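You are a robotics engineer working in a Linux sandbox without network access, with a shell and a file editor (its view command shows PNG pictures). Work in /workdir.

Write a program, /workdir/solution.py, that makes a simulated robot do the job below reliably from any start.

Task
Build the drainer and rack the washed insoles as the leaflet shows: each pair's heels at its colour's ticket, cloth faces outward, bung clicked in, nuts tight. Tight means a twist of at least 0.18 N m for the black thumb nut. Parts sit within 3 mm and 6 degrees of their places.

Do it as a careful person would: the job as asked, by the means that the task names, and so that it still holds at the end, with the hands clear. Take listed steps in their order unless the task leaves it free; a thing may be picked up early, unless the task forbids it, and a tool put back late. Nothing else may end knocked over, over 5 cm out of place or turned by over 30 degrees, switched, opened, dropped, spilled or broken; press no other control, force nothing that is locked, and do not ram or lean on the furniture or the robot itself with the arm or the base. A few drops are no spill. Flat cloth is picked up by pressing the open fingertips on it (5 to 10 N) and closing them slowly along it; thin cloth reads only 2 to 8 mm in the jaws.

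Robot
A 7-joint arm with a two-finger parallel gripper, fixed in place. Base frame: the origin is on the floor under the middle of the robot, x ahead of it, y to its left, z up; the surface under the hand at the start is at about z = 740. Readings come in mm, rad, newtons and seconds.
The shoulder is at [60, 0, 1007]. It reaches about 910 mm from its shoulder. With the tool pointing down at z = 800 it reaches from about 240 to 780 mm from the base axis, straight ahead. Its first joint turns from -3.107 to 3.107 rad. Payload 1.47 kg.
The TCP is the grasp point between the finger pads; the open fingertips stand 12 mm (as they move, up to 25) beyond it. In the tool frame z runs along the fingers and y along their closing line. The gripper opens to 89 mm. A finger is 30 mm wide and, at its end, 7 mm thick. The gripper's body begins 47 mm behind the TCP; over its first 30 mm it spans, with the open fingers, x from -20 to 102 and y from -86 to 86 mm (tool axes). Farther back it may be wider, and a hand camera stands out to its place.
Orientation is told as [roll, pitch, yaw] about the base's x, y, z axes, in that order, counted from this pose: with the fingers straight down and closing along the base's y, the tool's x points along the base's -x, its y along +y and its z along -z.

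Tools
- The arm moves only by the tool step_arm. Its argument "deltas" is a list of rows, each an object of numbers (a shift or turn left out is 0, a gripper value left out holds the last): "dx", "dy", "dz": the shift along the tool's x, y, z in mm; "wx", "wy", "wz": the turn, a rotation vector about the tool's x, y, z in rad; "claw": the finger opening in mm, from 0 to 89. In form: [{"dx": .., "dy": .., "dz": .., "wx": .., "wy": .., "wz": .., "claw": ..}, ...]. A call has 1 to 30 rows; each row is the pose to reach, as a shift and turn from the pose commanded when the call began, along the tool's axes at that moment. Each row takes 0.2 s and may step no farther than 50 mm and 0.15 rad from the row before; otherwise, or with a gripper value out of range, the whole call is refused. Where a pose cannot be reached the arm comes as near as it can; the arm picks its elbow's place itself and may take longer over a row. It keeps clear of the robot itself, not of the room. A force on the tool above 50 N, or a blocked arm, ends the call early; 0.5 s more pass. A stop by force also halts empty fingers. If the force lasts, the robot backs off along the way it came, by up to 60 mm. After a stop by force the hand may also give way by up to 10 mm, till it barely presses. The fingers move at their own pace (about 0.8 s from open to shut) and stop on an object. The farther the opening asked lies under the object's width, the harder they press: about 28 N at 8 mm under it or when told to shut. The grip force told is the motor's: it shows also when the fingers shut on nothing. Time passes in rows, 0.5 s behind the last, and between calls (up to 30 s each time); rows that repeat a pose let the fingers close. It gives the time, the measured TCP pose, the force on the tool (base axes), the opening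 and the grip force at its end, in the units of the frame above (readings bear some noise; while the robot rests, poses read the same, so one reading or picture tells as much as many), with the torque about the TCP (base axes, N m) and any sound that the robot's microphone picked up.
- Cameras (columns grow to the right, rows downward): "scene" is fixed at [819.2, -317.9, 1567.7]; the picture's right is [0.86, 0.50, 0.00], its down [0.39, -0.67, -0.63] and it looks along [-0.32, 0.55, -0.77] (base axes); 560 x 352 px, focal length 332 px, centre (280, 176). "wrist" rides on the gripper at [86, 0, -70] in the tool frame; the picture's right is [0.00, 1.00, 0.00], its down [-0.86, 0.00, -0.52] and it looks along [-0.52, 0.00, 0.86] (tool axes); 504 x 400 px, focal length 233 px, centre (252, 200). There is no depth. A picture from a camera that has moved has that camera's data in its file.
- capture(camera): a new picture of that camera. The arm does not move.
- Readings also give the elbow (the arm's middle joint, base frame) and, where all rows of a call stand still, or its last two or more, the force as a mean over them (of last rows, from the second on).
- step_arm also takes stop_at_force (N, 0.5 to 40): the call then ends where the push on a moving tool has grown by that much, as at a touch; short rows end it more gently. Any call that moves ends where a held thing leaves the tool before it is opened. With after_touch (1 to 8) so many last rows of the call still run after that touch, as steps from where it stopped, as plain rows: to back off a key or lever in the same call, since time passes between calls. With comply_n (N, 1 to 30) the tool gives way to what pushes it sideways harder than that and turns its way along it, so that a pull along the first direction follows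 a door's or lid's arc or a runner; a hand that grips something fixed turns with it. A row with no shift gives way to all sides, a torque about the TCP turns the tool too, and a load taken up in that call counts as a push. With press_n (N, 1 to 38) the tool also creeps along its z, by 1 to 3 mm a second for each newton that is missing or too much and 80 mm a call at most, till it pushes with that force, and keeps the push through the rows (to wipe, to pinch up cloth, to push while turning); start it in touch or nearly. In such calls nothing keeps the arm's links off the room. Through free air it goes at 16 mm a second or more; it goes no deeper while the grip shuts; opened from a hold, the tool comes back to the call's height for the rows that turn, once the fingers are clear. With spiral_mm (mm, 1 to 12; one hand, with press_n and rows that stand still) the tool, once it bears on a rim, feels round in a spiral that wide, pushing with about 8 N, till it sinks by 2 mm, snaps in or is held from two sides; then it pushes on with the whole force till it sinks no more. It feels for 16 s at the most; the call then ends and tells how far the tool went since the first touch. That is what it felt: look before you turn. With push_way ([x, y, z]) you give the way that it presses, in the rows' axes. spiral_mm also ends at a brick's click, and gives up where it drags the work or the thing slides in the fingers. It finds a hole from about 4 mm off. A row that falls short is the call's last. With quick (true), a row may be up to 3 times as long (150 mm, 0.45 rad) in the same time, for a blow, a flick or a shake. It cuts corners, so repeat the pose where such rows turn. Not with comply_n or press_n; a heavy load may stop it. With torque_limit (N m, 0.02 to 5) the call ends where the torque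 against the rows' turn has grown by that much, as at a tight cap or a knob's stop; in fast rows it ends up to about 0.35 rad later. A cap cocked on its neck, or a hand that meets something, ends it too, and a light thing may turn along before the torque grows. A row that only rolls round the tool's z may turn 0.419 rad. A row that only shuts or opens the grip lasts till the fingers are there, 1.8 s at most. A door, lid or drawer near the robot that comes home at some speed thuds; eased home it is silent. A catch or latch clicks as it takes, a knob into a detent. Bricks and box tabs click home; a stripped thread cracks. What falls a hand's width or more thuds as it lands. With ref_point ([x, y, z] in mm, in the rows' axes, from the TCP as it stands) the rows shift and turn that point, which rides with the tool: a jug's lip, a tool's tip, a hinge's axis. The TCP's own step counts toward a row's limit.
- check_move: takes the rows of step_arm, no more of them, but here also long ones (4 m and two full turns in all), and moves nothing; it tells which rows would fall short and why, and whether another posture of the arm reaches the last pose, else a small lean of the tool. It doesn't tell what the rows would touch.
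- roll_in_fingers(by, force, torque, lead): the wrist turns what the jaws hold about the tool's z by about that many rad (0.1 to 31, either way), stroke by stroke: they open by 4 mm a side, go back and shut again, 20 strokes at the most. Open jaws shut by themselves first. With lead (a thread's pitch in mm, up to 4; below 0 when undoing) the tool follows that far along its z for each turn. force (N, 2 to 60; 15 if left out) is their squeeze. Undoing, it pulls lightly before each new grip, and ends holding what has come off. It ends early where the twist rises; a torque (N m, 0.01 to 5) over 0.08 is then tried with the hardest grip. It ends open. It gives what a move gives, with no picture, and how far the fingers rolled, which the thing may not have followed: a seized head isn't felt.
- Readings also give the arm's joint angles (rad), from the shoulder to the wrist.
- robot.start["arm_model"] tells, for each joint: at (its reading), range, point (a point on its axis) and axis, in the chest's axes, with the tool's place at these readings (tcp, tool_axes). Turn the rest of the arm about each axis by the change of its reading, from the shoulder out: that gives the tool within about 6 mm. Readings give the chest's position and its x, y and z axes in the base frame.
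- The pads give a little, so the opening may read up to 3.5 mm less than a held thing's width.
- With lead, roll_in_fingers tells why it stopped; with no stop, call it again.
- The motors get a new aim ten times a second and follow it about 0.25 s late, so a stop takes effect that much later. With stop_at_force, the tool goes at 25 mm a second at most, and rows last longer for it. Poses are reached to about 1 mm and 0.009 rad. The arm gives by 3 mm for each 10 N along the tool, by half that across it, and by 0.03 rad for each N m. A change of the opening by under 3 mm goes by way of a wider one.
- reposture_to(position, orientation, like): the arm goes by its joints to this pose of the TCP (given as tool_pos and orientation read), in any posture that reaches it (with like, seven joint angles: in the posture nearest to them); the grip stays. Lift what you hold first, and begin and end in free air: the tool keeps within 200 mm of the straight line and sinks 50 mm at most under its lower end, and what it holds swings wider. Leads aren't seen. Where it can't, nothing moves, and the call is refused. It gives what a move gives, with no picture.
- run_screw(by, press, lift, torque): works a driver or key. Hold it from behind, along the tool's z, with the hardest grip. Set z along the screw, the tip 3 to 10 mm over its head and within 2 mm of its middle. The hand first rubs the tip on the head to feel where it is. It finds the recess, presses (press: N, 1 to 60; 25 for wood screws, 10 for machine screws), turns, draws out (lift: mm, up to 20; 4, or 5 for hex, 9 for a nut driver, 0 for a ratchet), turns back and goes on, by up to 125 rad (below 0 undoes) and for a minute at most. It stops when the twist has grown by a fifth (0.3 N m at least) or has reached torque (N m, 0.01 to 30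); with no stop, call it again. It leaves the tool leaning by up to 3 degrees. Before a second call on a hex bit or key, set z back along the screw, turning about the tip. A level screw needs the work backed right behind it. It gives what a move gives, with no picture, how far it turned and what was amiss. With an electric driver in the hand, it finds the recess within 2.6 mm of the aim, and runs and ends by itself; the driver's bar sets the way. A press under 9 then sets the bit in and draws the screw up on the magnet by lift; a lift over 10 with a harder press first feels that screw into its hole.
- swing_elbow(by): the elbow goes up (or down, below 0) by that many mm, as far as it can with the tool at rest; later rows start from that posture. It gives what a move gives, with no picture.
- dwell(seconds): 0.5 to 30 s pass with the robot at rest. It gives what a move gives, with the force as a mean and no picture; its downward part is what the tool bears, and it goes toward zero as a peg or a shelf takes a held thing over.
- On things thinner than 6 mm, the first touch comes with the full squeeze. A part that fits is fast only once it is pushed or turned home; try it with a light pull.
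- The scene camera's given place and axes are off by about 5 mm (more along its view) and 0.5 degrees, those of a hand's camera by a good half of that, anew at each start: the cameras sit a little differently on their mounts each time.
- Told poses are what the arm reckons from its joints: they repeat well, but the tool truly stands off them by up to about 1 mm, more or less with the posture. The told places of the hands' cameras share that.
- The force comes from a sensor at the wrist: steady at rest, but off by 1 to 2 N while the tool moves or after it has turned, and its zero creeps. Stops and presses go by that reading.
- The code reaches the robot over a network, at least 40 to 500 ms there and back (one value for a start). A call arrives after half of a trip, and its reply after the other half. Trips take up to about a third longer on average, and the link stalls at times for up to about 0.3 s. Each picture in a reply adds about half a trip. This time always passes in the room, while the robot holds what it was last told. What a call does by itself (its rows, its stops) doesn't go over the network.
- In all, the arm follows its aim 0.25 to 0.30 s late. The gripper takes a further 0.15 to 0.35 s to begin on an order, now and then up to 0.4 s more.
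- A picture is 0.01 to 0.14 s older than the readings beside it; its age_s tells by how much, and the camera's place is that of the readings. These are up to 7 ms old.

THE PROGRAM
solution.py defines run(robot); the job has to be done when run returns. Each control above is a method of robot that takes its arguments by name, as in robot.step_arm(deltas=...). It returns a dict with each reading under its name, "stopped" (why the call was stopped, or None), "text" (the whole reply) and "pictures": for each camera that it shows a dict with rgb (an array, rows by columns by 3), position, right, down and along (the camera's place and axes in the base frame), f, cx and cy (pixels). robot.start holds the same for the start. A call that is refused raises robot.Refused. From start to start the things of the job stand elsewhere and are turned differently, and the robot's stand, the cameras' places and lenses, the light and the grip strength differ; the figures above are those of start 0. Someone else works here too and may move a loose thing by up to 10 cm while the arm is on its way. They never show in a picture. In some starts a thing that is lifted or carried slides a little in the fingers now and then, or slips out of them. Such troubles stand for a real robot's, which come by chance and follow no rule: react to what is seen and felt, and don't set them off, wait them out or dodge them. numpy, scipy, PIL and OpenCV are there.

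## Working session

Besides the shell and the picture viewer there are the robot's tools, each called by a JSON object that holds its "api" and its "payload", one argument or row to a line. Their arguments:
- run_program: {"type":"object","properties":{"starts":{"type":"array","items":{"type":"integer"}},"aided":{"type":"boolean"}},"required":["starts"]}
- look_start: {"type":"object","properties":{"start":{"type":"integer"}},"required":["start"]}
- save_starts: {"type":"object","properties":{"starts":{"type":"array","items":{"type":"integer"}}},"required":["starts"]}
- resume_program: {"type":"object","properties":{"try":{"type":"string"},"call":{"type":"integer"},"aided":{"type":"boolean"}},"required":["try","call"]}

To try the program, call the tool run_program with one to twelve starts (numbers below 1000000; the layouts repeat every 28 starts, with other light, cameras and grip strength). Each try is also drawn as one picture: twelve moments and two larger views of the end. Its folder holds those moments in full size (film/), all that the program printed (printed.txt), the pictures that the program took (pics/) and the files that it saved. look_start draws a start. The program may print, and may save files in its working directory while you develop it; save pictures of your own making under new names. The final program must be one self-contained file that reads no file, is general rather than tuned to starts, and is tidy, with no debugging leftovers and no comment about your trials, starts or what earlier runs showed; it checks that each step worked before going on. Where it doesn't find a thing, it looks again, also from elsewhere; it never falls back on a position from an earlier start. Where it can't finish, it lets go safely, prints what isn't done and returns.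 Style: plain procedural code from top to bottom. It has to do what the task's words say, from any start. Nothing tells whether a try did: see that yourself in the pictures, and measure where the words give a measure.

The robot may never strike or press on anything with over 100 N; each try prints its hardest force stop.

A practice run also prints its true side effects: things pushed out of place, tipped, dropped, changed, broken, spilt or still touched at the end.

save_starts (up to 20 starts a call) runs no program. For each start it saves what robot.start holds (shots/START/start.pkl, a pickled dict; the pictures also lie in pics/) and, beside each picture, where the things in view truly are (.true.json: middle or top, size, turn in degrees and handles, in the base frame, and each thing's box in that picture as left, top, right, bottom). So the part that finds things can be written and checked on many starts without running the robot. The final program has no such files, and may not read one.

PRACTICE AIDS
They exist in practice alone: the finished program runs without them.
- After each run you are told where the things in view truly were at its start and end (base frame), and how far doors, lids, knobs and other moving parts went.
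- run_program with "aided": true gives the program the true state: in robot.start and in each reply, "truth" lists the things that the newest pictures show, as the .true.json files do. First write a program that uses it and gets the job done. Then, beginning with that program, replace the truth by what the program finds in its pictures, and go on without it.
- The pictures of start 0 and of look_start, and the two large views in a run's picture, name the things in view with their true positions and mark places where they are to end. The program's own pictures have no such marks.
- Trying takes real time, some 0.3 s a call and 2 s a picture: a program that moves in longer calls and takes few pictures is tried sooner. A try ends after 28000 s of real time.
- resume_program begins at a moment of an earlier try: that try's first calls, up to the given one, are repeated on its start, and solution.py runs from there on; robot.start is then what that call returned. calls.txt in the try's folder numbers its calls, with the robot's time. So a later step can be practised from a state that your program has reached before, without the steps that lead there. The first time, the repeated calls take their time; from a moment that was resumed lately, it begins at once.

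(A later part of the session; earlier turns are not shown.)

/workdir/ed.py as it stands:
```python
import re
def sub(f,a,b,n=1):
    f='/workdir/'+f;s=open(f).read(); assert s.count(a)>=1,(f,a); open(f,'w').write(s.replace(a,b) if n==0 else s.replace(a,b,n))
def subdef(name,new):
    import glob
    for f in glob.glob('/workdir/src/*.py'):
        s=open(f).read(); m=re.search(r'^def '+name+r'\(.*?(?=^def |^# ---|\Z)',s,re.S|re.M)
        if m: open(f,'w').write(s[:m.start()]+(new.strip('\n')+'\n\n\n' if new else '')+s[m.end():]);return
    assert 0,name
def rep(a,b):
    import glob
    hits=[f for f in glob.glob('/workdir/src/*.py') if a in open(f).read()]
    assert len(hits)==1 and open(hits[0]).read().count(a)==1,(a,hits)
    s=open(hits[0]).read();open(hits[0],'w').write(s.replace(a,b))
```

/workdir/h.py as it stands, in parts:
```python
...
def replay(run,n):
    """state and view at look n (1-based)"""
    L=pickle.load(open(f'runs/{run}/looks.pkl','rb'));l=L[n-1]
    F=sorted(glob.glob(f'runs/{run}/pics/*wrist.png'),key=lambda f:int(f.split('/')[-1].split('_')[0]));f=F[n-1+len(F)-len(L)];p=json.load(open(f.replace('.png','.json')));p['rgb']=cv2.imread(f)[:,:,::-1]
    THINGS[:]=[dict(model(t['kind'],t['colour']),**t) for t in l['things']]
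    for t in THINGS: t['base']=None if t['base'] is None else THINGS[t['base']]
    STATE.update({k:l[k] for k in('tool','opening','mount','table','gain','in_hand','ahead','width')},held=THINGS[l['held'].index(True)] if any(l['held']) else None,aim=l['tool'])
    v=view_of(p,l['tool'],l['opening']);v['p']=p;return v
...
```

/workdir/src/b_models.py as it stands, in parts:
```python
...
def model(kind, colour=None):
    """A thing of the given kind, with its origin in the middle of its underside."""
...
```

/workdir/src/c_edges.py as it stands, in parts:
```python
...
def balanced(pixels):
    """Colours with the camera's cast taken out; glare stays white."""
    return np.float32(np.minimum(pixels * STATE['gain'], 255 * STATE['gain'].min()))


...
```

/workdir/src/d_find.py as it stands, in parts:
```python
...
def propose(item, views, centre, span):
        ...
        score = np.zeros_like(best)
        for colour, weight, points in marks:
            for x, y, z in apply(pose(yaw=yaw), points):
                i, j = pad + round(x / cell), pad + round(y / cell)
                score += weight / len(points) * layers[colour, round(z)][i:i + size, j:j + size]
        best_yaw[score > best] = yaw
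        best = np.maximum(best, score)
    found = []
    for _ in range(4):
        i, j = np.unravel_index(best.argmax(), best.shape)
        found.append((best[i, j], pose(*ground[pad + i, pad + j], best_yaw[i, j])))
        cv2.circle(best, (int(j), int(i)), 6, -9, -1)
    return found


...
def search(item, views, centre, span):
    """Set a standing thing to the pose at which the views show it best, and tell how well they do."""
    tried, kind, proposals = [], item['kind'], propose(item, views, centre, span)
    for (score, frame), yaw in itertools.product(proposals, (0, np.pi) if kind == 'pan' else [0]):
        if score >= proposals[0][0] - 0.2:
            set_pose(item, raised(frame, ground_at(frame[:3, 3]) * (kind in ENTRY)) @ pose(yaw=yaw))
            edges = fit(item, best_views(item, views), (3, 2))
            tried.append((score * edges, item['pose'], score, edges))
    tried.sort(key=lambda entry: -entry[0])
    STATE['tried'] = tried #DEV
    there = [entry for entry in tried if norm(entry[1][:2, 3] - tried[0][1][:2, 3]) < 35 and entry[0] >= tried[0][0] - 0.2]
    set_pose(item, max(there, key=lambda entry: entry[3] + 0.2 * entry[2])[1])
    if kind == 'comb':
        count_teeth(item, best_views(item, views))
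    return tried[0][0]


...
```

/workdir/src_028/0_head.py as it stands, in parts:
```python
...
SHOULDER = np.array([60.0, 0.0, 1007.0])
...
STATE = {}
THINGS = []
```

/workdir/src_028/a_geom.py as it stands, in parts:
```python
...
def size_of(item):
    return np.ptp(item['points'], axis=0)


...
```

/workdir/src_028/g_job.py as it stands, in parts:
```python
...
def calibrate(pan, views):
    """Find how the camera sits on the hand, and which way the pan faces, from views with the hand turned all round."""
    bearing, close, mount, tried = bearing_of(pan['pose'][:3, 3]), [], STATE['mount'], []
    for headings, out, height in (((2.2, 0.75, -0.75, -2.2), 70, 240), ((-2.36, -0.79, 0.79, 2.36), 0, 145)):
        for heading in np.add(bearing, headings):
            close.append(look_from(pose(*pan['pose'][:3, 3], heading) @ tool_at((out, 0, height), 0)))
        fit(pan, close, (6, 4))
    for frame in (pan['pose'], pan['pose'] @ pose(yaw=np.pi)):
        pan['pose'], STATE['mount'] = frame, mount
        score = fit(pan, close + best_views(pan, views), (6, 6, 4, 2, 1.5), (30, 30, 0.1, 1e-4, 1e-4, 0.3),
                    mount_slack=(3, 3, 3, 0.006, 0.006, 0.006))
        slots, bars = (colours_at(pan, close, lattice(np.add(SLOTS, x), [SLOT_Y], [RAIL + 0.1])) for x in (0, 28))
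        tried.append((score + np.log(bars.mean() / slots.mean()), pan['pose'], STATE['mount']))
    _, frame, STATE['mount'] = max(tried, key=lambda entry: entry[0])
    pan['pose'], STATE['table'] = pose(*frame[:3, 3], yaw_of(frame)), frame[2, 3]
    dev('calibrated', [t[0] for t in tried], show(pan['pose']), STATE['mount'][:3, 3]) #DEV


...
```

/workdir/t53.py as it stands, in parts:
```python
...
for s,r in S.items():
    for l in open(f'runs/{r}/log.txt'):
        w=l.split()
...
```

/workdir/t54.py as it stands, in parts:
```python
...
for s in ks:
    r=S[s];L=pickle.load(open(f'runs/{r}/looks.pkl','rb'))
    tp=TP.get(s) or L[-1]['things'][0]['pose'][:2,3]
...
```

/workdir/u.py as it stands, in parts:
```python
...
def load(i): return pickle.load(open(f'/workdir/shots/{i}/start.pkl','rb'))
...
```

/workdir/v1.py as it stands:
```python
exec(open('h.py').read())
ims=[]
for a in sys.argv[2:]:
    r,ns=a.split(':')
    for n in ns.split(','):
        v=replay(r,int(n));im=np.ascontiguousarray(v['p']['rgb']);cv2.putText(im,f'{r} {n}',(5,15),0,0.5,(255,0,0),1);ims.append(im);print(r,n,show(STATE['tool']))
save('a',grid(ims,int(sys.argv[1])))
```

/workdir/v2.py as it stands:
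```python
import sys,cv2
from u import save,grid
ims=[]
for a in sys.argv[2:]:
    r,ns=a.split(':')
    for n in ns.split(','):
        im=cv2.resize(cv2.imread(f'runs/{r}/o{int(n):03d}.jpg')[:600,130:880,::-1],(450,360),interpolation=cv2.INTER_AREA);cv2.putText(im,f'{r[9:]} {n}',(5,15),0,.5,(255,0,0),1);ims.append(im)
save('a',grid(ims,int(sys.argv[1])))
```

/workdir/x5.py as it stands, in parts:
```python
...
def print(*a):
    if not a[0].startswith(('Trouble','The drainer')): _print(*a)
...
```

```bash
cd /workdir && export OMP_NUM_THREADS=1 && python - <<'E'
from ed import *
rep("    for _ in range(4):\n        i, j = np.unravel","    for _ in range(4 if span < 300 else 8):\n        i, j = np.unravel")
rep("if score >= proposals[0][0] - 0.2:","if score >= proposals[0][0] - 0.3:")
E
cat > t55.py <<'E'
exec(open('h.py').read())
S=pickle.load(open('v/S.pkl','rb'))
ks=list(S)[int(sys.argv[1])::2] if len(sys.argv[1])==1 else sys.argv[1].split(',')
for s in ks:
    r=S[s];L=pickle.load(open(f'runs/{r}/looks.pkl','rb'))
    n0=[int(l.split()[1]) for l in open(f'runs/{r}/log.txt') if 'calibrated' in l]
    if not n0 or len(L)<n0[0]+1: continue
    V=[replay(r,n) for n in range(1,n0[0]+1)];nb=[int(l.split()[1]) for l in open(f'runs/{r}/log.txt') if 'found nut' in l][1]
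    for v in V[:5]: v['soft']=balanced(v['soft'])
    replay(r,nb+1);T=list(THINGS);del THINGS[1:];ah=STATE['ahead'];c=SHOULDER+400*np.array([np.cos(ah),np.sin(ah),0])
    for t in T[1:]:
        if t['kind']!='post' and (len(sys.argv)<3 or t['kind'] in sys.argv[2]):
            m=model(t['kind']);search(m,V,c,760);tr=STATE['tried']
            near=lambda e:min(norm(e[1][:2,3]-o['pose'][:2,3]) for o in T if o['kind']==t['kind'])<(60 if size_of(t).max()>100 else 25)
            a=max([e for e in tr if near(e)],key=lambda e:e[0],default=(0,0,0,0));b=max([e for e in tr if not near(e)],key=lambda e:e[0],default=(0,0,0,0))
            print(t['kind'],s,'%.2f ( %.2f %.2f ) false %.2f ( %.2f %.2f ) err %.0f'%(a[0],*a[2:],b[0],*b[2:],min(norm(m['pose'][:2,3]-o['pose'][:2,3]) for o in T if o['kind']==t['kind'])),flush=True)
        THINGS.append(t)
E
(python t55.py 0 > v/o1.txt 2>&1 &); timeout 570 python t55.py 1 > v/o2.txt; wc -l v/o1.txt v/o2.txt
```

```text
  283 v/o1.txt
  287 v/o2.txt
  570 total
```

{"api": "save_starts", "payload": {
  "starts": [220,221,222,223,224,225,226,227,228,229,230,231,232,233,234,235,236,237,238,239]
}}

```text
shots/220: start.pkl, pics/000_scene.true.json, pics/000_wrist.true.json
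shots/221: start.pkl, pics/000_scene.true.json, pics/000_wrist.true.json
shots/222: start.pkl, pics/000_scene.true.json, pics/000_wrist.true.json
shots/223: start.pkl, pics/000_scene.true.json, pics/000_wrist.true.json
shots/224: start.pkl, pics/000_scene.true.json, pics/000_wrist.true.json
shots/225: start.pkl, pics/000_scene.true.json, pics/000_wrist.true.json
shots/226: start.pkl, pics/000_scene.true.json, pics/000_wrist.true.json
shots/227: start.pkl, pics/000_scene.true.json, pics/000_wrist.true.json
shots/228: start.pkl, pics/000_scene.true.json, pics/000_wrist.true.json
shots/229: start.pkl, pics/000_scene.true.json, pics/000_wrist.true.json
shots/230: start.pkl, pics/000_scene.true.json, pics/000_wrist.true.json
shots/231: start.pkl, pics/000_scene.true.json, pics/000_wrist.true.json
shots/232: start.pkl, pics/000_scene.true.json, pics/000_wrist.true.json
shots/233: start.pkl, pics/000_scene.true.json, pics/000_wrist.true.json
shots/234: start.pkl, pics/000_scene.true.json, pics/000_wrist.true.json
shots/235: start.pkl, pics/000_scene.true.json, pics/000_wrist.true.json
shots/236: start.pkl, pics/000_scene.true.json, pics/000_wrist.true.json
shots/237: start.pkl, pics/000_scene.true.json, pics/000_wrist.true.json
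shots/238: start.pkl, pics/000_scene.true.json, pics/000_wrist.true.json
shots/239: start.pkl, pics/000_scene.true.json, pics/000_wrist.true.json
```

{"api": "save_starts", "payload": {
  "starts": [240,241,242,243,244,245,246,247,248,249,250,251,252,253,254,255,256,257,258,259]
}}

```text
shots/240: start.pkl, pics/000_scene.true.json, pics/000_wrist.true.json
shots/241: start.pkl, pics/000_scene.true.json, pics/000_wrist.true.json
shots/242: start.pkl, pics/000_scene.true.json, pics/000_wrist.true.json
shots/243: start.pkl, pics/000_scene.true.json, pics/000_wrist.true.json
shots/244: start.pkl, pics/000_scene.true.json, pics/000_wrist.true.json
shots/245: start.pkl, pics/000_scene.true.json, pics/000_wrist.true.json
shots/246: start.pkl, pics/000_scene.true.json, pics/000_wrist.true.json
shots/247: start.pkl, pics/000_scene.true.json, pics/000_wrist.true.json
shots/248: start.pkl, pics/000_scene.true.json, pics/000_wrist.true.json
shots/249: start.pkl, pics/000_scene.true.json, pics/000_wrist.true.json
shots/250: start.pkl, pics/000_scene.true.json, pics/000_wrist.true.json
shots/251: start.pkl, pics/000_scene.true.json, pics/000_wrist.true.json
shots/252: start.pkl, pics/000_scene.true.json, pics/000_wrist.true.json
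shots/253: start.pkl, pics/000_scene.true.json, pics/000_wrist.true.json
shots/254: start.pkl, pics/000_scene.true.json, pics/000_wrist.true.json
shots/255: start.pkl, pics/000_scene.true.json, pics/000_wrist.true.json
shots/256: start.pkl, pics/000_scene.true.json, pics/000_wrist.true.json
shots/257: start.pkl, pics/000_scene.true.json, pics/000_wrist.true.json
shots/258: start.pkl, pics/000_scene.true.json, pics/000_wrist.true.json
shots/259: start.pkl, pics/000_scene.true.json, pics/000_wrist.true.json
```

{"api": "save_starts", "payload": {
  "starts": [260,261,262,263,264,265,266,267,268,269,270,271,272,273,274,275,276,277,278,279]
}}

```text
shots/260: start.pkl, pics/000_scene.true.json, pics/000_wrist.true.json
shots/261: start.pkl, pics/000_scene.true.json, pics/000_wrist.true.json
shots/262: start.pkl, pics/000_scene.true.json, pics/000_wrist.true.json
shots/263: start.pkl, pics/000_scene.true.json, pics/000_wrist.true.json
shots/264: start.pkl, pics/000_scene.true.json, pics/000_wrist.true.json
shots/265: start.pkl, pics/000_scene.true.json, pics/000_wrist.true.json
shots/266: start.pkl, pics/000_scene.true.json, pics/000_wrist.true.json
shots/267: start.pkl, pics/000_scene.true.json, pics/000_wrist.true.json
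shots/268: start.pkl, pics/000_scene.true.json, pics/000_wrist.true.json
shots/269: start.pkl, pics/000_scene.true.json, pics/000_wrist.true.json
shots/270: start.pkl, pics/000_scene.true.json, pics/000_wrist.true.json
shots/271: start.pkl, pics/000_scene.true.json, pics/000_wrist.true.json
shots/272: start.pkl, pics/000_scene.true.json, pics/000_wrist.true.json
shots/273: start.pkl, pics/000_scene.true.json, pics/000_wrist.true.json
shots/274: start.pkl, pics/000_scene.true.json, pics/000_wrist.true.json
shots/275: start.pkl, pics/000_scene.true.json, pics/000_wrist.true.json
shots/276: start.pkl, pics/000_scene.true.json, pics/000_wrist.true.json
shots/277: start.pkl, pics/000_scene.true.json, pics/000_wrist.true.json
shots/278: start.pkl, pics/000_scene.true.json, pics/000_wrist.true.json
shots/279: start.pkl, pics/000_scene.true.json, pics/000_wrist.true.json
```

{"api": "save_starts", "payload": {
  "starts": [280,281,282,283,284,285,286,287,288,289,290,291,292,293,294,295,296,297,298,299]
}}

```text
shots/280: start.pkl, pics/000_scene.true.json, pics/000_wrist.true.json
shots/281: start.pkl, pics/000_scene.true.json, pics/000_wrist.true.json
shots/282: start.pkl, pics/000_scene.true.json, pics/000_wrist.true.json
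shots/283: start.pkl, pics/000_scene.true.json, pics/000_wrist.true.json
shots/284: start.pkl, pics/000_scene.true.json, pics/000_wrist.true.json
shots/285: start.pkl, pics/000_scene.true.json, pics/000_wrist.true.json
shots/286: start.pkl, pics/000_scene.true.json, pics/000_wrist.true.json
shots/287: start.pkl, pics/000_scene.true.json, pics/000_wrist.true.json
shots/288: start.pkl, pics/000_scene.true.json, pics/000_wrist.true.json
shots/289: start.pkl, pics/000_scene.true.json, pics/000_wrist.true.json
shots/290: start.pkl, pics/000_scene.true.json, pics/000_wrist.true.json
shots/291: start.pkl, pics/000_scene.true.json, pics/000_wrist.true.json
shots/292: start.pkl, pics/000_scene.true.json, pics/000_wrist.true.json
shots/293: start.pkl, pics/000_scene.true.json, pics/000_wrist.true.json
shots/294: start.pkl, pics/000_scene.true.json, pics/000_wrist.true.json
shots/295: start.pkl, pics/000_scene.true.json, pics/000_wrist.true.json
shots/296: start.pkl, pics/000_scene.true.json, pics/000_wrist.true.json
shots/297: start.pkl, pics/000_scene.true.json, pics/000_wrist.true.json
shots/298: start.pkl, pics/000_scene.true.json, pics/000_wrist.true.json
shots/299: start.pkl, pics/000_scene.true.json, pics/000_wrist.true.json
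```

{"api": "save_starts", "payload": {
  "starts": [300,301,302,303,304,305,306,307,308,309,310,311,312,313,314,315,316,317,318,319]
}}

```text
shots/300: start.pkl, pics/000_scene.true.json, pics/000_wrist.true.json
shots/301: start.pkl, pics/000_scene.true.json, pics/000_wrist.true.json
shots/302: start.pkl, pics/000_scene.true.json, pics/000_wrist.true.json
shots/303: start.pkl, pics/000_scene.true.json, pics/000_wrist.true.json
shots/304: start.pkl, pics/000_scene.true.json, pics/000_wrist.true.json
shots/305: start.pkl, pics/000_scene.true.json, pics/000_wrist.true.json
shots/306: start.pkl, pics/000_scene.true.json, pics/000_wrist.true.json
shots/307: start.pkl, pics/000_scene.true.json, pics/000_wrist.true.json
shots/308: start.pkl, pics/000_scene.true.json, pics/000_wrist.true.json
shots/309: start.pkl, pics/000_scene.true.json, pics/000_wrist.true.json
shots/310: start.pkl, pics/000_scene.true.json, pics/000_wrist.true.json
shots/311: start.pkl, pics/000_scene.true.json, pics/000_wrist.true.json
shots/312: start.pkl, pics/000_scene.true.json, pics/000_wrist.true.json
shots/313: start.pkl, pics/000_scene.true.json, pics/000_wrist.true.json
shots/314: start.pkl, pics/000_scene.true.json, pics/000_wrist.true.json
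shots/315: start.pkl, pics/000_scene.true.json, pics/000_wrist.true.json
shots/316: start.pkl, pics/000_scene.true.json, pics/000_wrist.true.json
shots/317: start.pkl, pics/000_scene.true.json, pics/000_wrist.true.json
shots/318: start.pkl, pics/000_scene.true.json, pics/000_wrist.true.json
shots/319: start.pkl, pics/000_scene.true.json, pics/000_wrist.true.json
```

```bash
cd /workdir && for s in 152 153 155 156 157 158 159 160 161 163; do echo "== $s"; ./K 030_start$s . 520 | grep -E '!|FAIL' ; done; sleep 100; for k in leaflet tub stand strip handle bung block comb nut; do cat v/o1.txt v/o2.txt | grep "^$k" | awk '{print $3-$9,$0}' | sort -n | head -3 | cut -d' ' -f2-; done; cat v/o1.txt v/o2.txt | sort -k9,9n | grep -v -E 'comb|nut' | tail -5; wc -l v/o[12].txt
```

```text
== 152
480 black post; g 17; D; #96 1.44; F1.00; !met something; #103 1.43; F1.00; !met something; #110 1.43; F1.00; !met something; #117 1.43; F1.00; !met something; #124 1.43; F0.00; !met something; #131 1.40; NUDGE False [-0.89 44] [-0.55 0.28 -0.79]; #137 1.42; F1.00; g 17; sd -0.81; g 17; home -0.20; placed 0.72
== 153
217 blue insole; g 5.60; D; #48 0.68; #54 0.61; #60 0.45; e53 t12/25; g 5.60; !it slipped out of the fingers; #67 0.96; e1 t89; F0.83; g 58; sd -2.34; #74 0.96; e1 t16; g 5.60; home -0.62; placed 0.69
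525 purple insole; g 5.60; D; #104 0.47; #110 0.57; #116 0.54; #125 0.42; e36 t8/121; g 0.00; !no hold; #132 0.60; #138 0.46; #144 0.47; #150 0.44; e41 t1/121; F0.83; g 0.00; !no hold; #157 0.52; #163 0.49; #169 0.48; #175 0.40; #181 0.32; #187 0.64; e199 t20/121; g 0.00; !no hold; #194 0.55; #200 0.42; #209 0.62; e43 t0/121; F0.83; g 0.00; !no hold; #216 0.60; #222 0.55; #228 0.47; #234 0.45; e39 t3/121; F0.83; g 0.00; !no hold; #241 0.57; #247 0.47; #253 0.50; #259 0.53; #265 0.42; e31 t8/121; F0.83; g 0.00; !no 
1594 black post; g 17; D; #356 0.67; #362 1.00; GAVE UP no way to grip the black post was found; FAILED
== 155
== 156
75 red bung; #26 1.46; g 15; D; #33 0.87; NUDGE False [54 -2.32] [0.01 0.3 -0.96]; #39 0.90; F0.64; !not where it was; #46 0.93; NUDGE False [24 -1.06] [0.01 0.3 -0.96]; #52 0.99; F-0.30; g 22; sd 0.20; #59 1.36; F0.64; g 21; sd 0.58; #66 1.40; g 15; home 6.59
294 white comb; g 14; D; #76 1.19; e1 t85; F0.00; g 48; sd -0.52; F0.00; g 48; sd -0.32; F0.00; g 48; sd 0.40; F0.00; g 48; sd -0.06; F0.00; g 48; sd 0.24; F0.00; g 48; sd -0.28; F0.00; g 48; sd 0.09; F0.00; g 48; sd 0.14; F0.00; g 48; sd 0.12; F0.00; g 48; sd -0.38; F0.00; g 48; sd 0.34; FAILED
506 white comb; !not where it was; #85 1.39; e1 t90; F0.00; g 48; D; #92 1.18; e1 t62; F0.00; g 0.00; !no hold; #99 1.35; e1 t90; F0.00; g 48; sd 0.34; F1.00; g 14; sd 1.17; g 14; home -0.20; placed 0.56
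== 157
75 red bung; #26 1.43; g 15; !it slipped out of the fingers; !the way up was stopped; #33 1.42; g 15; home 5.40
156 white comb; g 14; !it slipped out of the fingers; #43 1.11; e1 t0; g 14; home -0.00; placed 0.49
== 158
== 159
207 blue insole; g 5.50; D; #48 1.03; e0 t90; NUDGE False [94 2.22] [0 0 -1.]; #54 1.07; e1 t89; GAVE UP no way to grip the blue insole was found; FAILED
286 blue insole; g 5.50; home 43; !it did not go home; sd -0.01; g 5.50; home 43; !it did not go home; sd 0.19; g 5.50; home 43; !it did not go home; sd 0.20; g 5.50; home 43; !it did not go home; sd 0.30; g 5.50; home 43; !it did not go home; sd 0.23; g 5.50; home 43; !it did not go home; sd -0.20; g 5.50; home 43; !it did not go home; sd -0.00; g 5.50; home 43; !it did not go home; sd -0.16; g 5.50; home 37; !it did not go home; sd 0.10; g 5.50; home 37; !it did not go home; sd -0.24; g 5.50; home 38; !it did not
== 160
75 red bung; #26 1.14; F0.64; g 22; D; #33 1.09; NUDGE False [-18 17] [-0.2 -0.21 -0.96]; #39 1.01; GAVE UP no way to grip the red bung was found; FAILED
309 grey ticket; g 5.90; D; #71 0.73; #77 0.75; e58 t0/62; GAVE UP no way to grip the grey ticket was found; FAILED
== 161
75 white comb; !met something; #28 1.09; e1 t0; !met something; #35 1.09; e1 t0; g 14; home -0.03; placed 0.56
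173 white comb; g 14; D; #47 1.07; e1 t0; g 14; home 33; !it did not go home; sd 20; #55 1.02; e0 t0; g 14; home 0.00; placed 0.56
868 black nut; g 26; D; #137 1.57; g 26; home -6.09; !it turns without getting tight, so it will be tried the other way up; F0.00; g 27; sd 2.26; F0.00; g 26; sd -0.70; F0.00; g 25; sd -0.60; g 25; home 2.62
== 163
75 white comb; g 13; home 36; !it did not go home; sd 9.89; #29 1.06; e1 t0; g 13; home 0.10; placed 0.47
620 purple insole; g 5.40; !it slipped out of the fingers; #91 1.05; e1 t0; g 5.40; home 12; placed 0.74; g 5.40; sd 0.30; placed 0.73
997 black nut; !not where it was; #148 1.52; g 26; D; #155 1.32; g 26; home -5.86; !it turns without getting tight, so it will be tried the other way up; F0.00; g 26; sd -1.09; F1.00; g 25; sd 1.77; g 26; home -1.39
leaflet 150 0.23 ( 0.80 0.29 ) false 0.19 ( 0.54 0.35 ) err 0
leaflet 24 0.16 ( 0.69 0.23 ) false 0.12 ( 0.44 0.26 ) err 6
leaflet 142 0.22 ( 0.85 0.25 ) false 0.17 ( 0.56 0.30 ) err 0
tub 120 0.27 ( 0.69 0.39 ) false 0.09 ( 0.41 0.23 ) err 1
tub 21 0.29 ( 0.69 0.42 ) false 0.11 ( 0.41 0.27 ) err 3
tub 112 0.24 ( 0.48 0.50 ) false 0.05 ( 0.32 0.15 ) err 2
stand 3 0.41 ( 0.85 0.48 ) false 0.00 ( 0.00 0.00 ) err 0
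stand 109 0.42 ( 0.90 0.46 ) false 0.00 ( 0.00 0.00 ) err 0
stand 7 0.44 ( 0.89 0.50 ) false 0.00 ( 0.00 0.00 ) err 0
strip 109 0.19 ( 0.42 0.45 ) false 0.07 ( 0.24 0.29 ) err 1
strip 133 0.20 ( 0.43 0.46 ) false 0.08 ( 0.27 0.30 ) err 1
strip 134 0.28 ( 0.42 0.66 ) false 0.12 ( 0.28 0.43 ) err 0
handle 109 0.15 ( 0.43 0.35 ) false 0.04 ( 0.21 0.17 ) err 2
handle 132 0.28 ( 0.48 0.59 ) false 0.10 ( 0.25 0.40 ) err 0
handle 135 0.23 ( 0.47 0.48 ) false 0.05 ( 0.22 0.23 ) err 0
bung 134 0.21 ( 0.53 0.39 ) false 0.00 ( 0.00 0.00 ) err 12
bung 10 0.30 ( 0.66 0.45 ) false 0.00 ( 0.00 0.00 ) err 2
bung 17 0.35 ( 0.47 0.76 ) false 0.00 ( 0.00 0.00 ) err 0
block 0 0.37 ( 0.66 0.57 ) false 0.15 ( 0.42 0.35 ) err 0
block 138 0.38 ( 0.54 0.69 ) false 0.13 ( 0.35 0.35 ) err 0
block 12 0.38 ( 0.67 0.57 ) false 0.12 ( 0.37 0.31 ) err 0
comb 132 0.38 ( 1.08 0.35 ) false 0.22 ( 0.80 0.28 ) err 1
comb 15 0.39 ( 1.07 0.37 ) false 0.21 ( 0.82 0.26 ) err 0
comb 153 0.47 ( 1.14 0.42 ) false 0.29 ( 0.85 0.34 ) err 0
nut 14 0.43 ( 0.62 0.70 ) false 0.22 ( 0.56 0.39 ) err 1
nut 14 0.58 ( 0.74 0.78 ) false 0.22 ( 0.56 0.39 ) err 0
nut 155 0.56 ( 0.71 0.80 ) false 0.18 ( 0.48 0.38 ) err 0
strip 157 0.33 ( 0.45 0.74 ) false 0.16 ( 0.38 0.43 ) err 0
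leaflet 142 0.22 ( 0.85 0.25 ) false 0.17 ( 0.56 0.30 ) err 0
tub 139 0.49 ( 0.83 0.59 ) false 0.18 ( 0.55 0.32 ) err 0
leaflet 148 0.25 ( 0.79 0.31 ) false 0.19 ( 0.55 0.35 ) err 0
leaflet 150 0.23 ( 0.80 0.29 ) false 0.19 ( 0.54 0.35 ) err 0
  429 v/o1.txt
  287 v/o2.txt
  716 total
```

```bash
cd /workdir && export OMP_NUM_THREADS=1 && awk '$1>=75 && $1<=150' runs/030_start161/log.txt | cut -c1-150 | head -24; echo; awk '$1>=75 && $1<=260' runs/030_start163/log.txt | grep -v -E 'settle|TOUCH' | cut -c1-100 | head -16;  echo; awk '$1>=480 && $1<=570' runs/030_start152/log.txt | grep -v -E 'None$' | cut -c1-150 | tail -16; python v2.py 3 030_start161:22,29 030_start163:23 030_start152:97,104,96
```

```text
  75  20  120 tickets ((orange 345.7 -410.8 743.8 103.52) (grey 335.4 -368.0 743.8 103.52) (purple 325.1 -325.2 743.8 103.52) (blue 314.8 -282.4 743.8
  75  20  120 STEP red bung 484.2 -579.2 739.8 172.40
  75  20  120 STEP white comb 600.6 -289.6 739.8 177.83
  78  21  124  MOVED comb 0.61 (0.95 0.61) 508.7 -251.9 739.8 -0.20 425.7 -252.0 739.8 -0.25
  78  21  124  weak nut 0.33
  78  21  124  plan 0.03 ([ 0. 0. 47.5] 0.00 0)
  83  22  132  seen 0.75 [ 0.12 0.2 -0. ]
  85  22  136     > stopped in row 6: TOUCH | 
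  85  22  136  TROUBLE the fingers met something
  96  25  150  trace [ 600.52 -289.83] (0.55 0.60 1.04) [ 601.01 -290.32 763.82]
 110  28  184  close (0.59 0.61 1.09) [ 600.84 -290.07 763.82] [-0. 0. 1.]
 110  28  184  ERR [ 1. -0. -0.] 0 0
 110  28  184  plan 0.50 ([-28. 0. 47.5] 0.00 0)
 116  29  218  seen 0.75 [-0.21 0.23 -0. ]
 118  29  222     > stopped in row 7: TOUCH | 
 118  29  222  TROUBLE the fingers met something
 129  32  235  trace [ 600.64 -289.83] (0.57 0.62 1.07) [ 601.02 -290.31 763.82]
 143  35  268  close (0.58 0.62 1.09) [ 601.06 -290.18 763.82] [-0. 0. 1.]
 143  35  268  ERR [ 1. -0. -0.] 0 0
 143  35  268  plan 0.50 ([28. 0. 47.5] 0.00 0)
 149  36  300  seen 0.78 [-0.54 0.26 -0. ]

  75  20  117 tickets ((orange 607.3 -70.7 744.0 136.78) (grey 575.3 -40.6 744.0 136.78) (purple 543
  75  20  117 STEP red bung 689.1 -145.6 740.0 172.40
  75  20  117 STEP white comb 653.5 150.2 740.0 48.30
  78  21  122  plan 0.09 ([ 0. 0. 47.5] 0.00 0)
  83  22  131  seen 0.79 [ 0.36 -0.53 -0. ]
  86  22  136  gripped 13.90
  87  22  138   carry 21 [154 149 183 131 221] [ 67 123 123 133 138 108 103]
  90  23  151  pan 0.81 450.2 310.8 740.0 -50.91
  95  23  160  felt 6.10 0.40 0
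 101  23  169  felt 6.10 1.40 0
 109  23  180  felt 6.20 -0.60 0
 116  23  187  felt 25.20 2.40 0
 123  23  194  felt 27.10 -1.60 0
 129  23  204  felt 6.10 0.40 0.90
 135  23  211  felt 19.30 0.40 -0.90
 142  23  221  felt 6.10 1.40 0.90

 498  91 1026   split 23.84
 502  92 1031   split 19.65
 506  93 1038  trace [ 546.6 -150.46] (0.85 0.60 1.33) [ 455.01 -224.13 749. ]
 520  96 1062  close (0.84 0.75 1.44) [ 454.9 -224.24 749. ] [0. 1. 0.]
 520  96 1062  plan 3.90 ([ 0. 20.23 101.47] 1.50 -0.14)
 520  96 1062  FETCH 421.1 -172.0 740.0 -175.47 1.00 [-0.08 0.99 -0.07]
 526  97 1084  seen 0.68 [-0.33 -0. 0. ]
 528  97 1087     > stopped in row 5: TOUCH | 
 528  97 1087  TROUBLE the fingers met something
 539 100 1104  trace [ 454.89 -224.03] (0.84 0.67 1.38) [ 455. -224.49 749. ]
 553 103 1129  close (0.84 0.75 1.43) [ 454.93 -224.2 749. ] [0. 1. 0.]
 553 103 1129  plan 4.02 ([ 0. 21.92 47.78] -0.79 0.14)
 553 103 1129  FETCH 421.1 -172.0 740.0 -85.47 1.00 [-0.7 -0.06 -0.71]
 559 104 1153  seen 0.81 [-0.63 0. 0.49]
 561 104 1157     > stopped in row 5: TOUCH | 
 561 104 1157  TROUBLE the fingers met something
```

View /workdir/v/a.png

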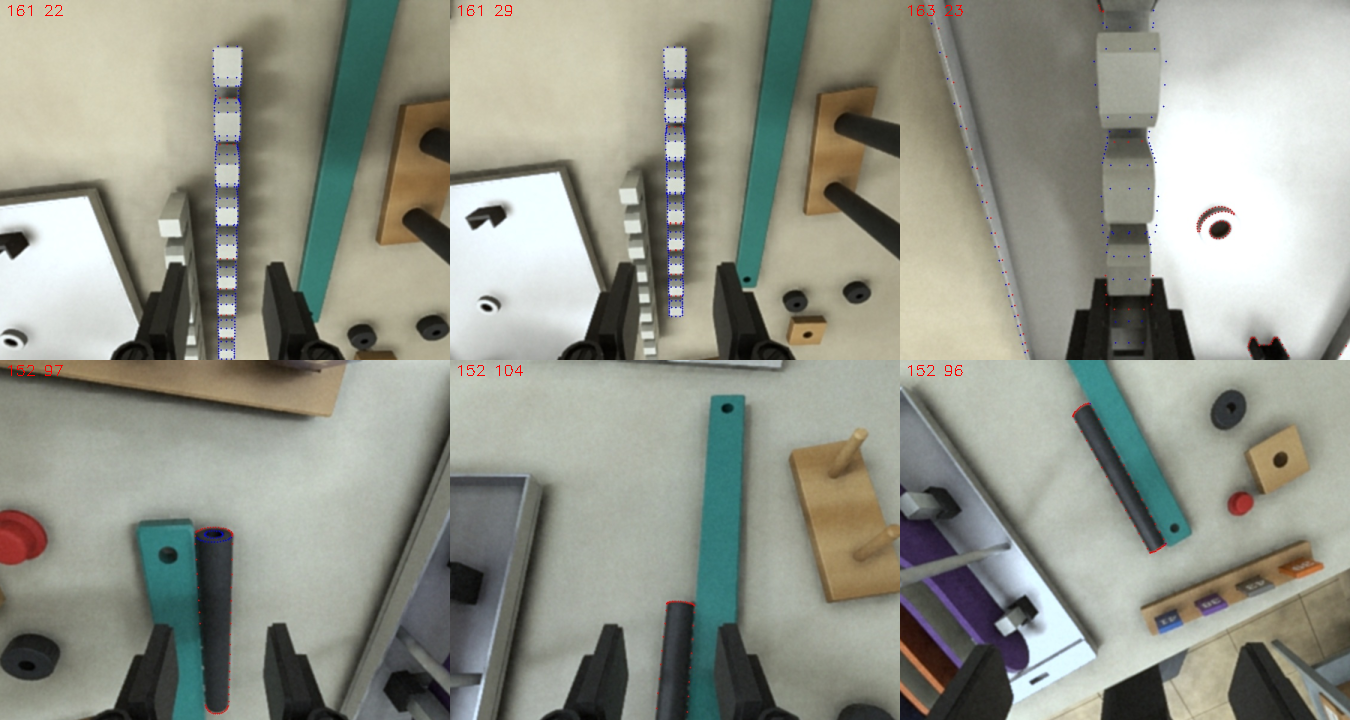

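```bash
cd /workdir && export OMP_NUM_THREADS=1 && python v1.py 3 030_start153:99,101 030_start159:48,54 030_start160:33,39,66,71 030_start153:362; grep -B4 -A2 -E '50 N|over 50|force' runs/030_start156/log.txt | cut -c1-220 | head -20; grep -h -i "joints allow\|fell short" runs/02[67]*/log.txt | cut -c1-200 | head
```

```text
030_start153 99 552.5 156.2 985.0 17.3
030_start153 101 517.3 271.2 1070.0 30.7
030_start159 48 442.5 -24.9 940.5 -3.7
030_start159 54 512.9 -19.6 939.7 -2.4
030_start160 33 374.2 109.5 839.7 19.3
030_start160 39 368.9 124.2 839.7 22.0
030_start160 66 358.4 226.4 985.5 37.1
030_start160 71 318.9 191.2 840.3 36.4
030_start153 362 477.0 111.2 940.4 14.9
 599  93 1727   settle [-0.18 -0.61 0.17]
 600  93 1728   settle [ 0.12 0.69 -0.63]
 601  93 1729   settle [ 0.04 -0.8 0.58]
 602  93 1730   settle [0.12 0.49 0.67]
 603  93 1732     > stopped in row 1: the force on the tool passed its limit at 50 N (the readings are from after the stop); the commanded pose is now the measured one | 
 603  93 1732  gripped 0.00
 604  93 1734  TROUBLE the fingers did not get hold of it
 669 127 1454  TROUBLE a move fell short
 250  51  495  TROUBLE a move fell short
 332  63  744  TROUBLE a move fell short
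```

View /workdir/v/a.png

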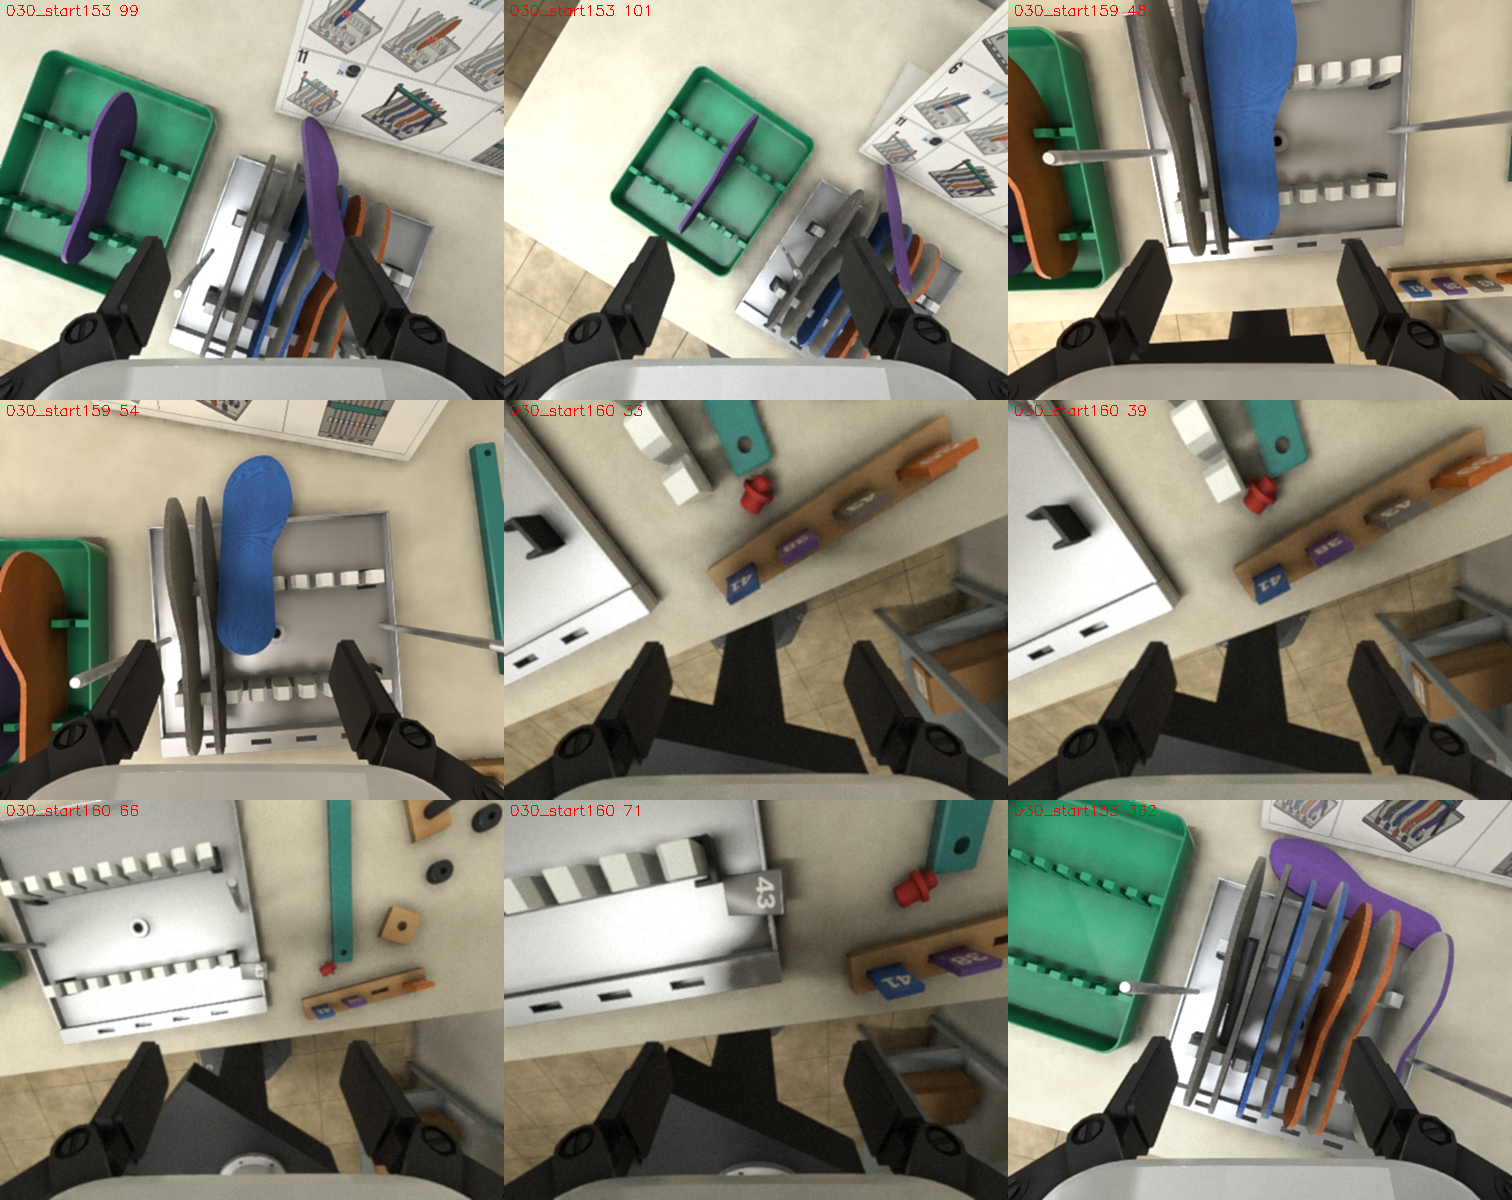

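```bash
cd /workdir && ls && wc -l src/* && cat build.sh
```

```text
G
K
L
a.txt
b.txt
ba.py
base.py
build.sh
d6.py
dev.py
drops.py
e.py
e1.py
e2.py
e3.py
ed.py
ex1.py
ex2.py
geo.pkl
geo.py
h.py
lf.py
m.py
mkres.py
mo.py
mont.py
o000.jpg
pics
res.py
runs
shots
solution.py
src
src_016
src_019
src_021
src_023
src_026
src_028
start0
t1.py
t10.py
t11.py
t12.py
t13.py
t14.py
t15.py
t16.py
t17.py
t18.py
t19.py
t2.py
t20.py
t21.py
t3.py
t30.py
t31.py
t32.py
t33.py
t34.py
t35.py
t36.py
t37.py
t38.py
t4.py
t40.py
t41.py
t42.py
t43.py
t5.py
t50.py
t51.py
t52.py
t53.py
t54.py
t55.py
t6.py
t7.py
t8.py
t9.py
u.py
v
v1.py
v2.py
x1.py
x2.py
x3.py
x4.py
x5.py
    58 src/0_head.py
   138 src/a_geom.py
    99 src/b_models.py
   137 src/c_edges.py
   172 src/d_find.py
   178 src/d_free.py
   258 src/e_arm.py
   212 src/f_plan.py
    88 src/g_job.py
   118 src/h_track.py
   492 src/i_work.py
  1950 total
#!/bin/bash
cd /workdir
if [ "$1" = final ]; then cat src/*.py | grep -v '#DEV' > solution.py; else cat src/*.py dev.py $1 > solution.py; fi
python -c "import ast;ast.parse(open('solution.py').read())" && wc -l solution.py
```

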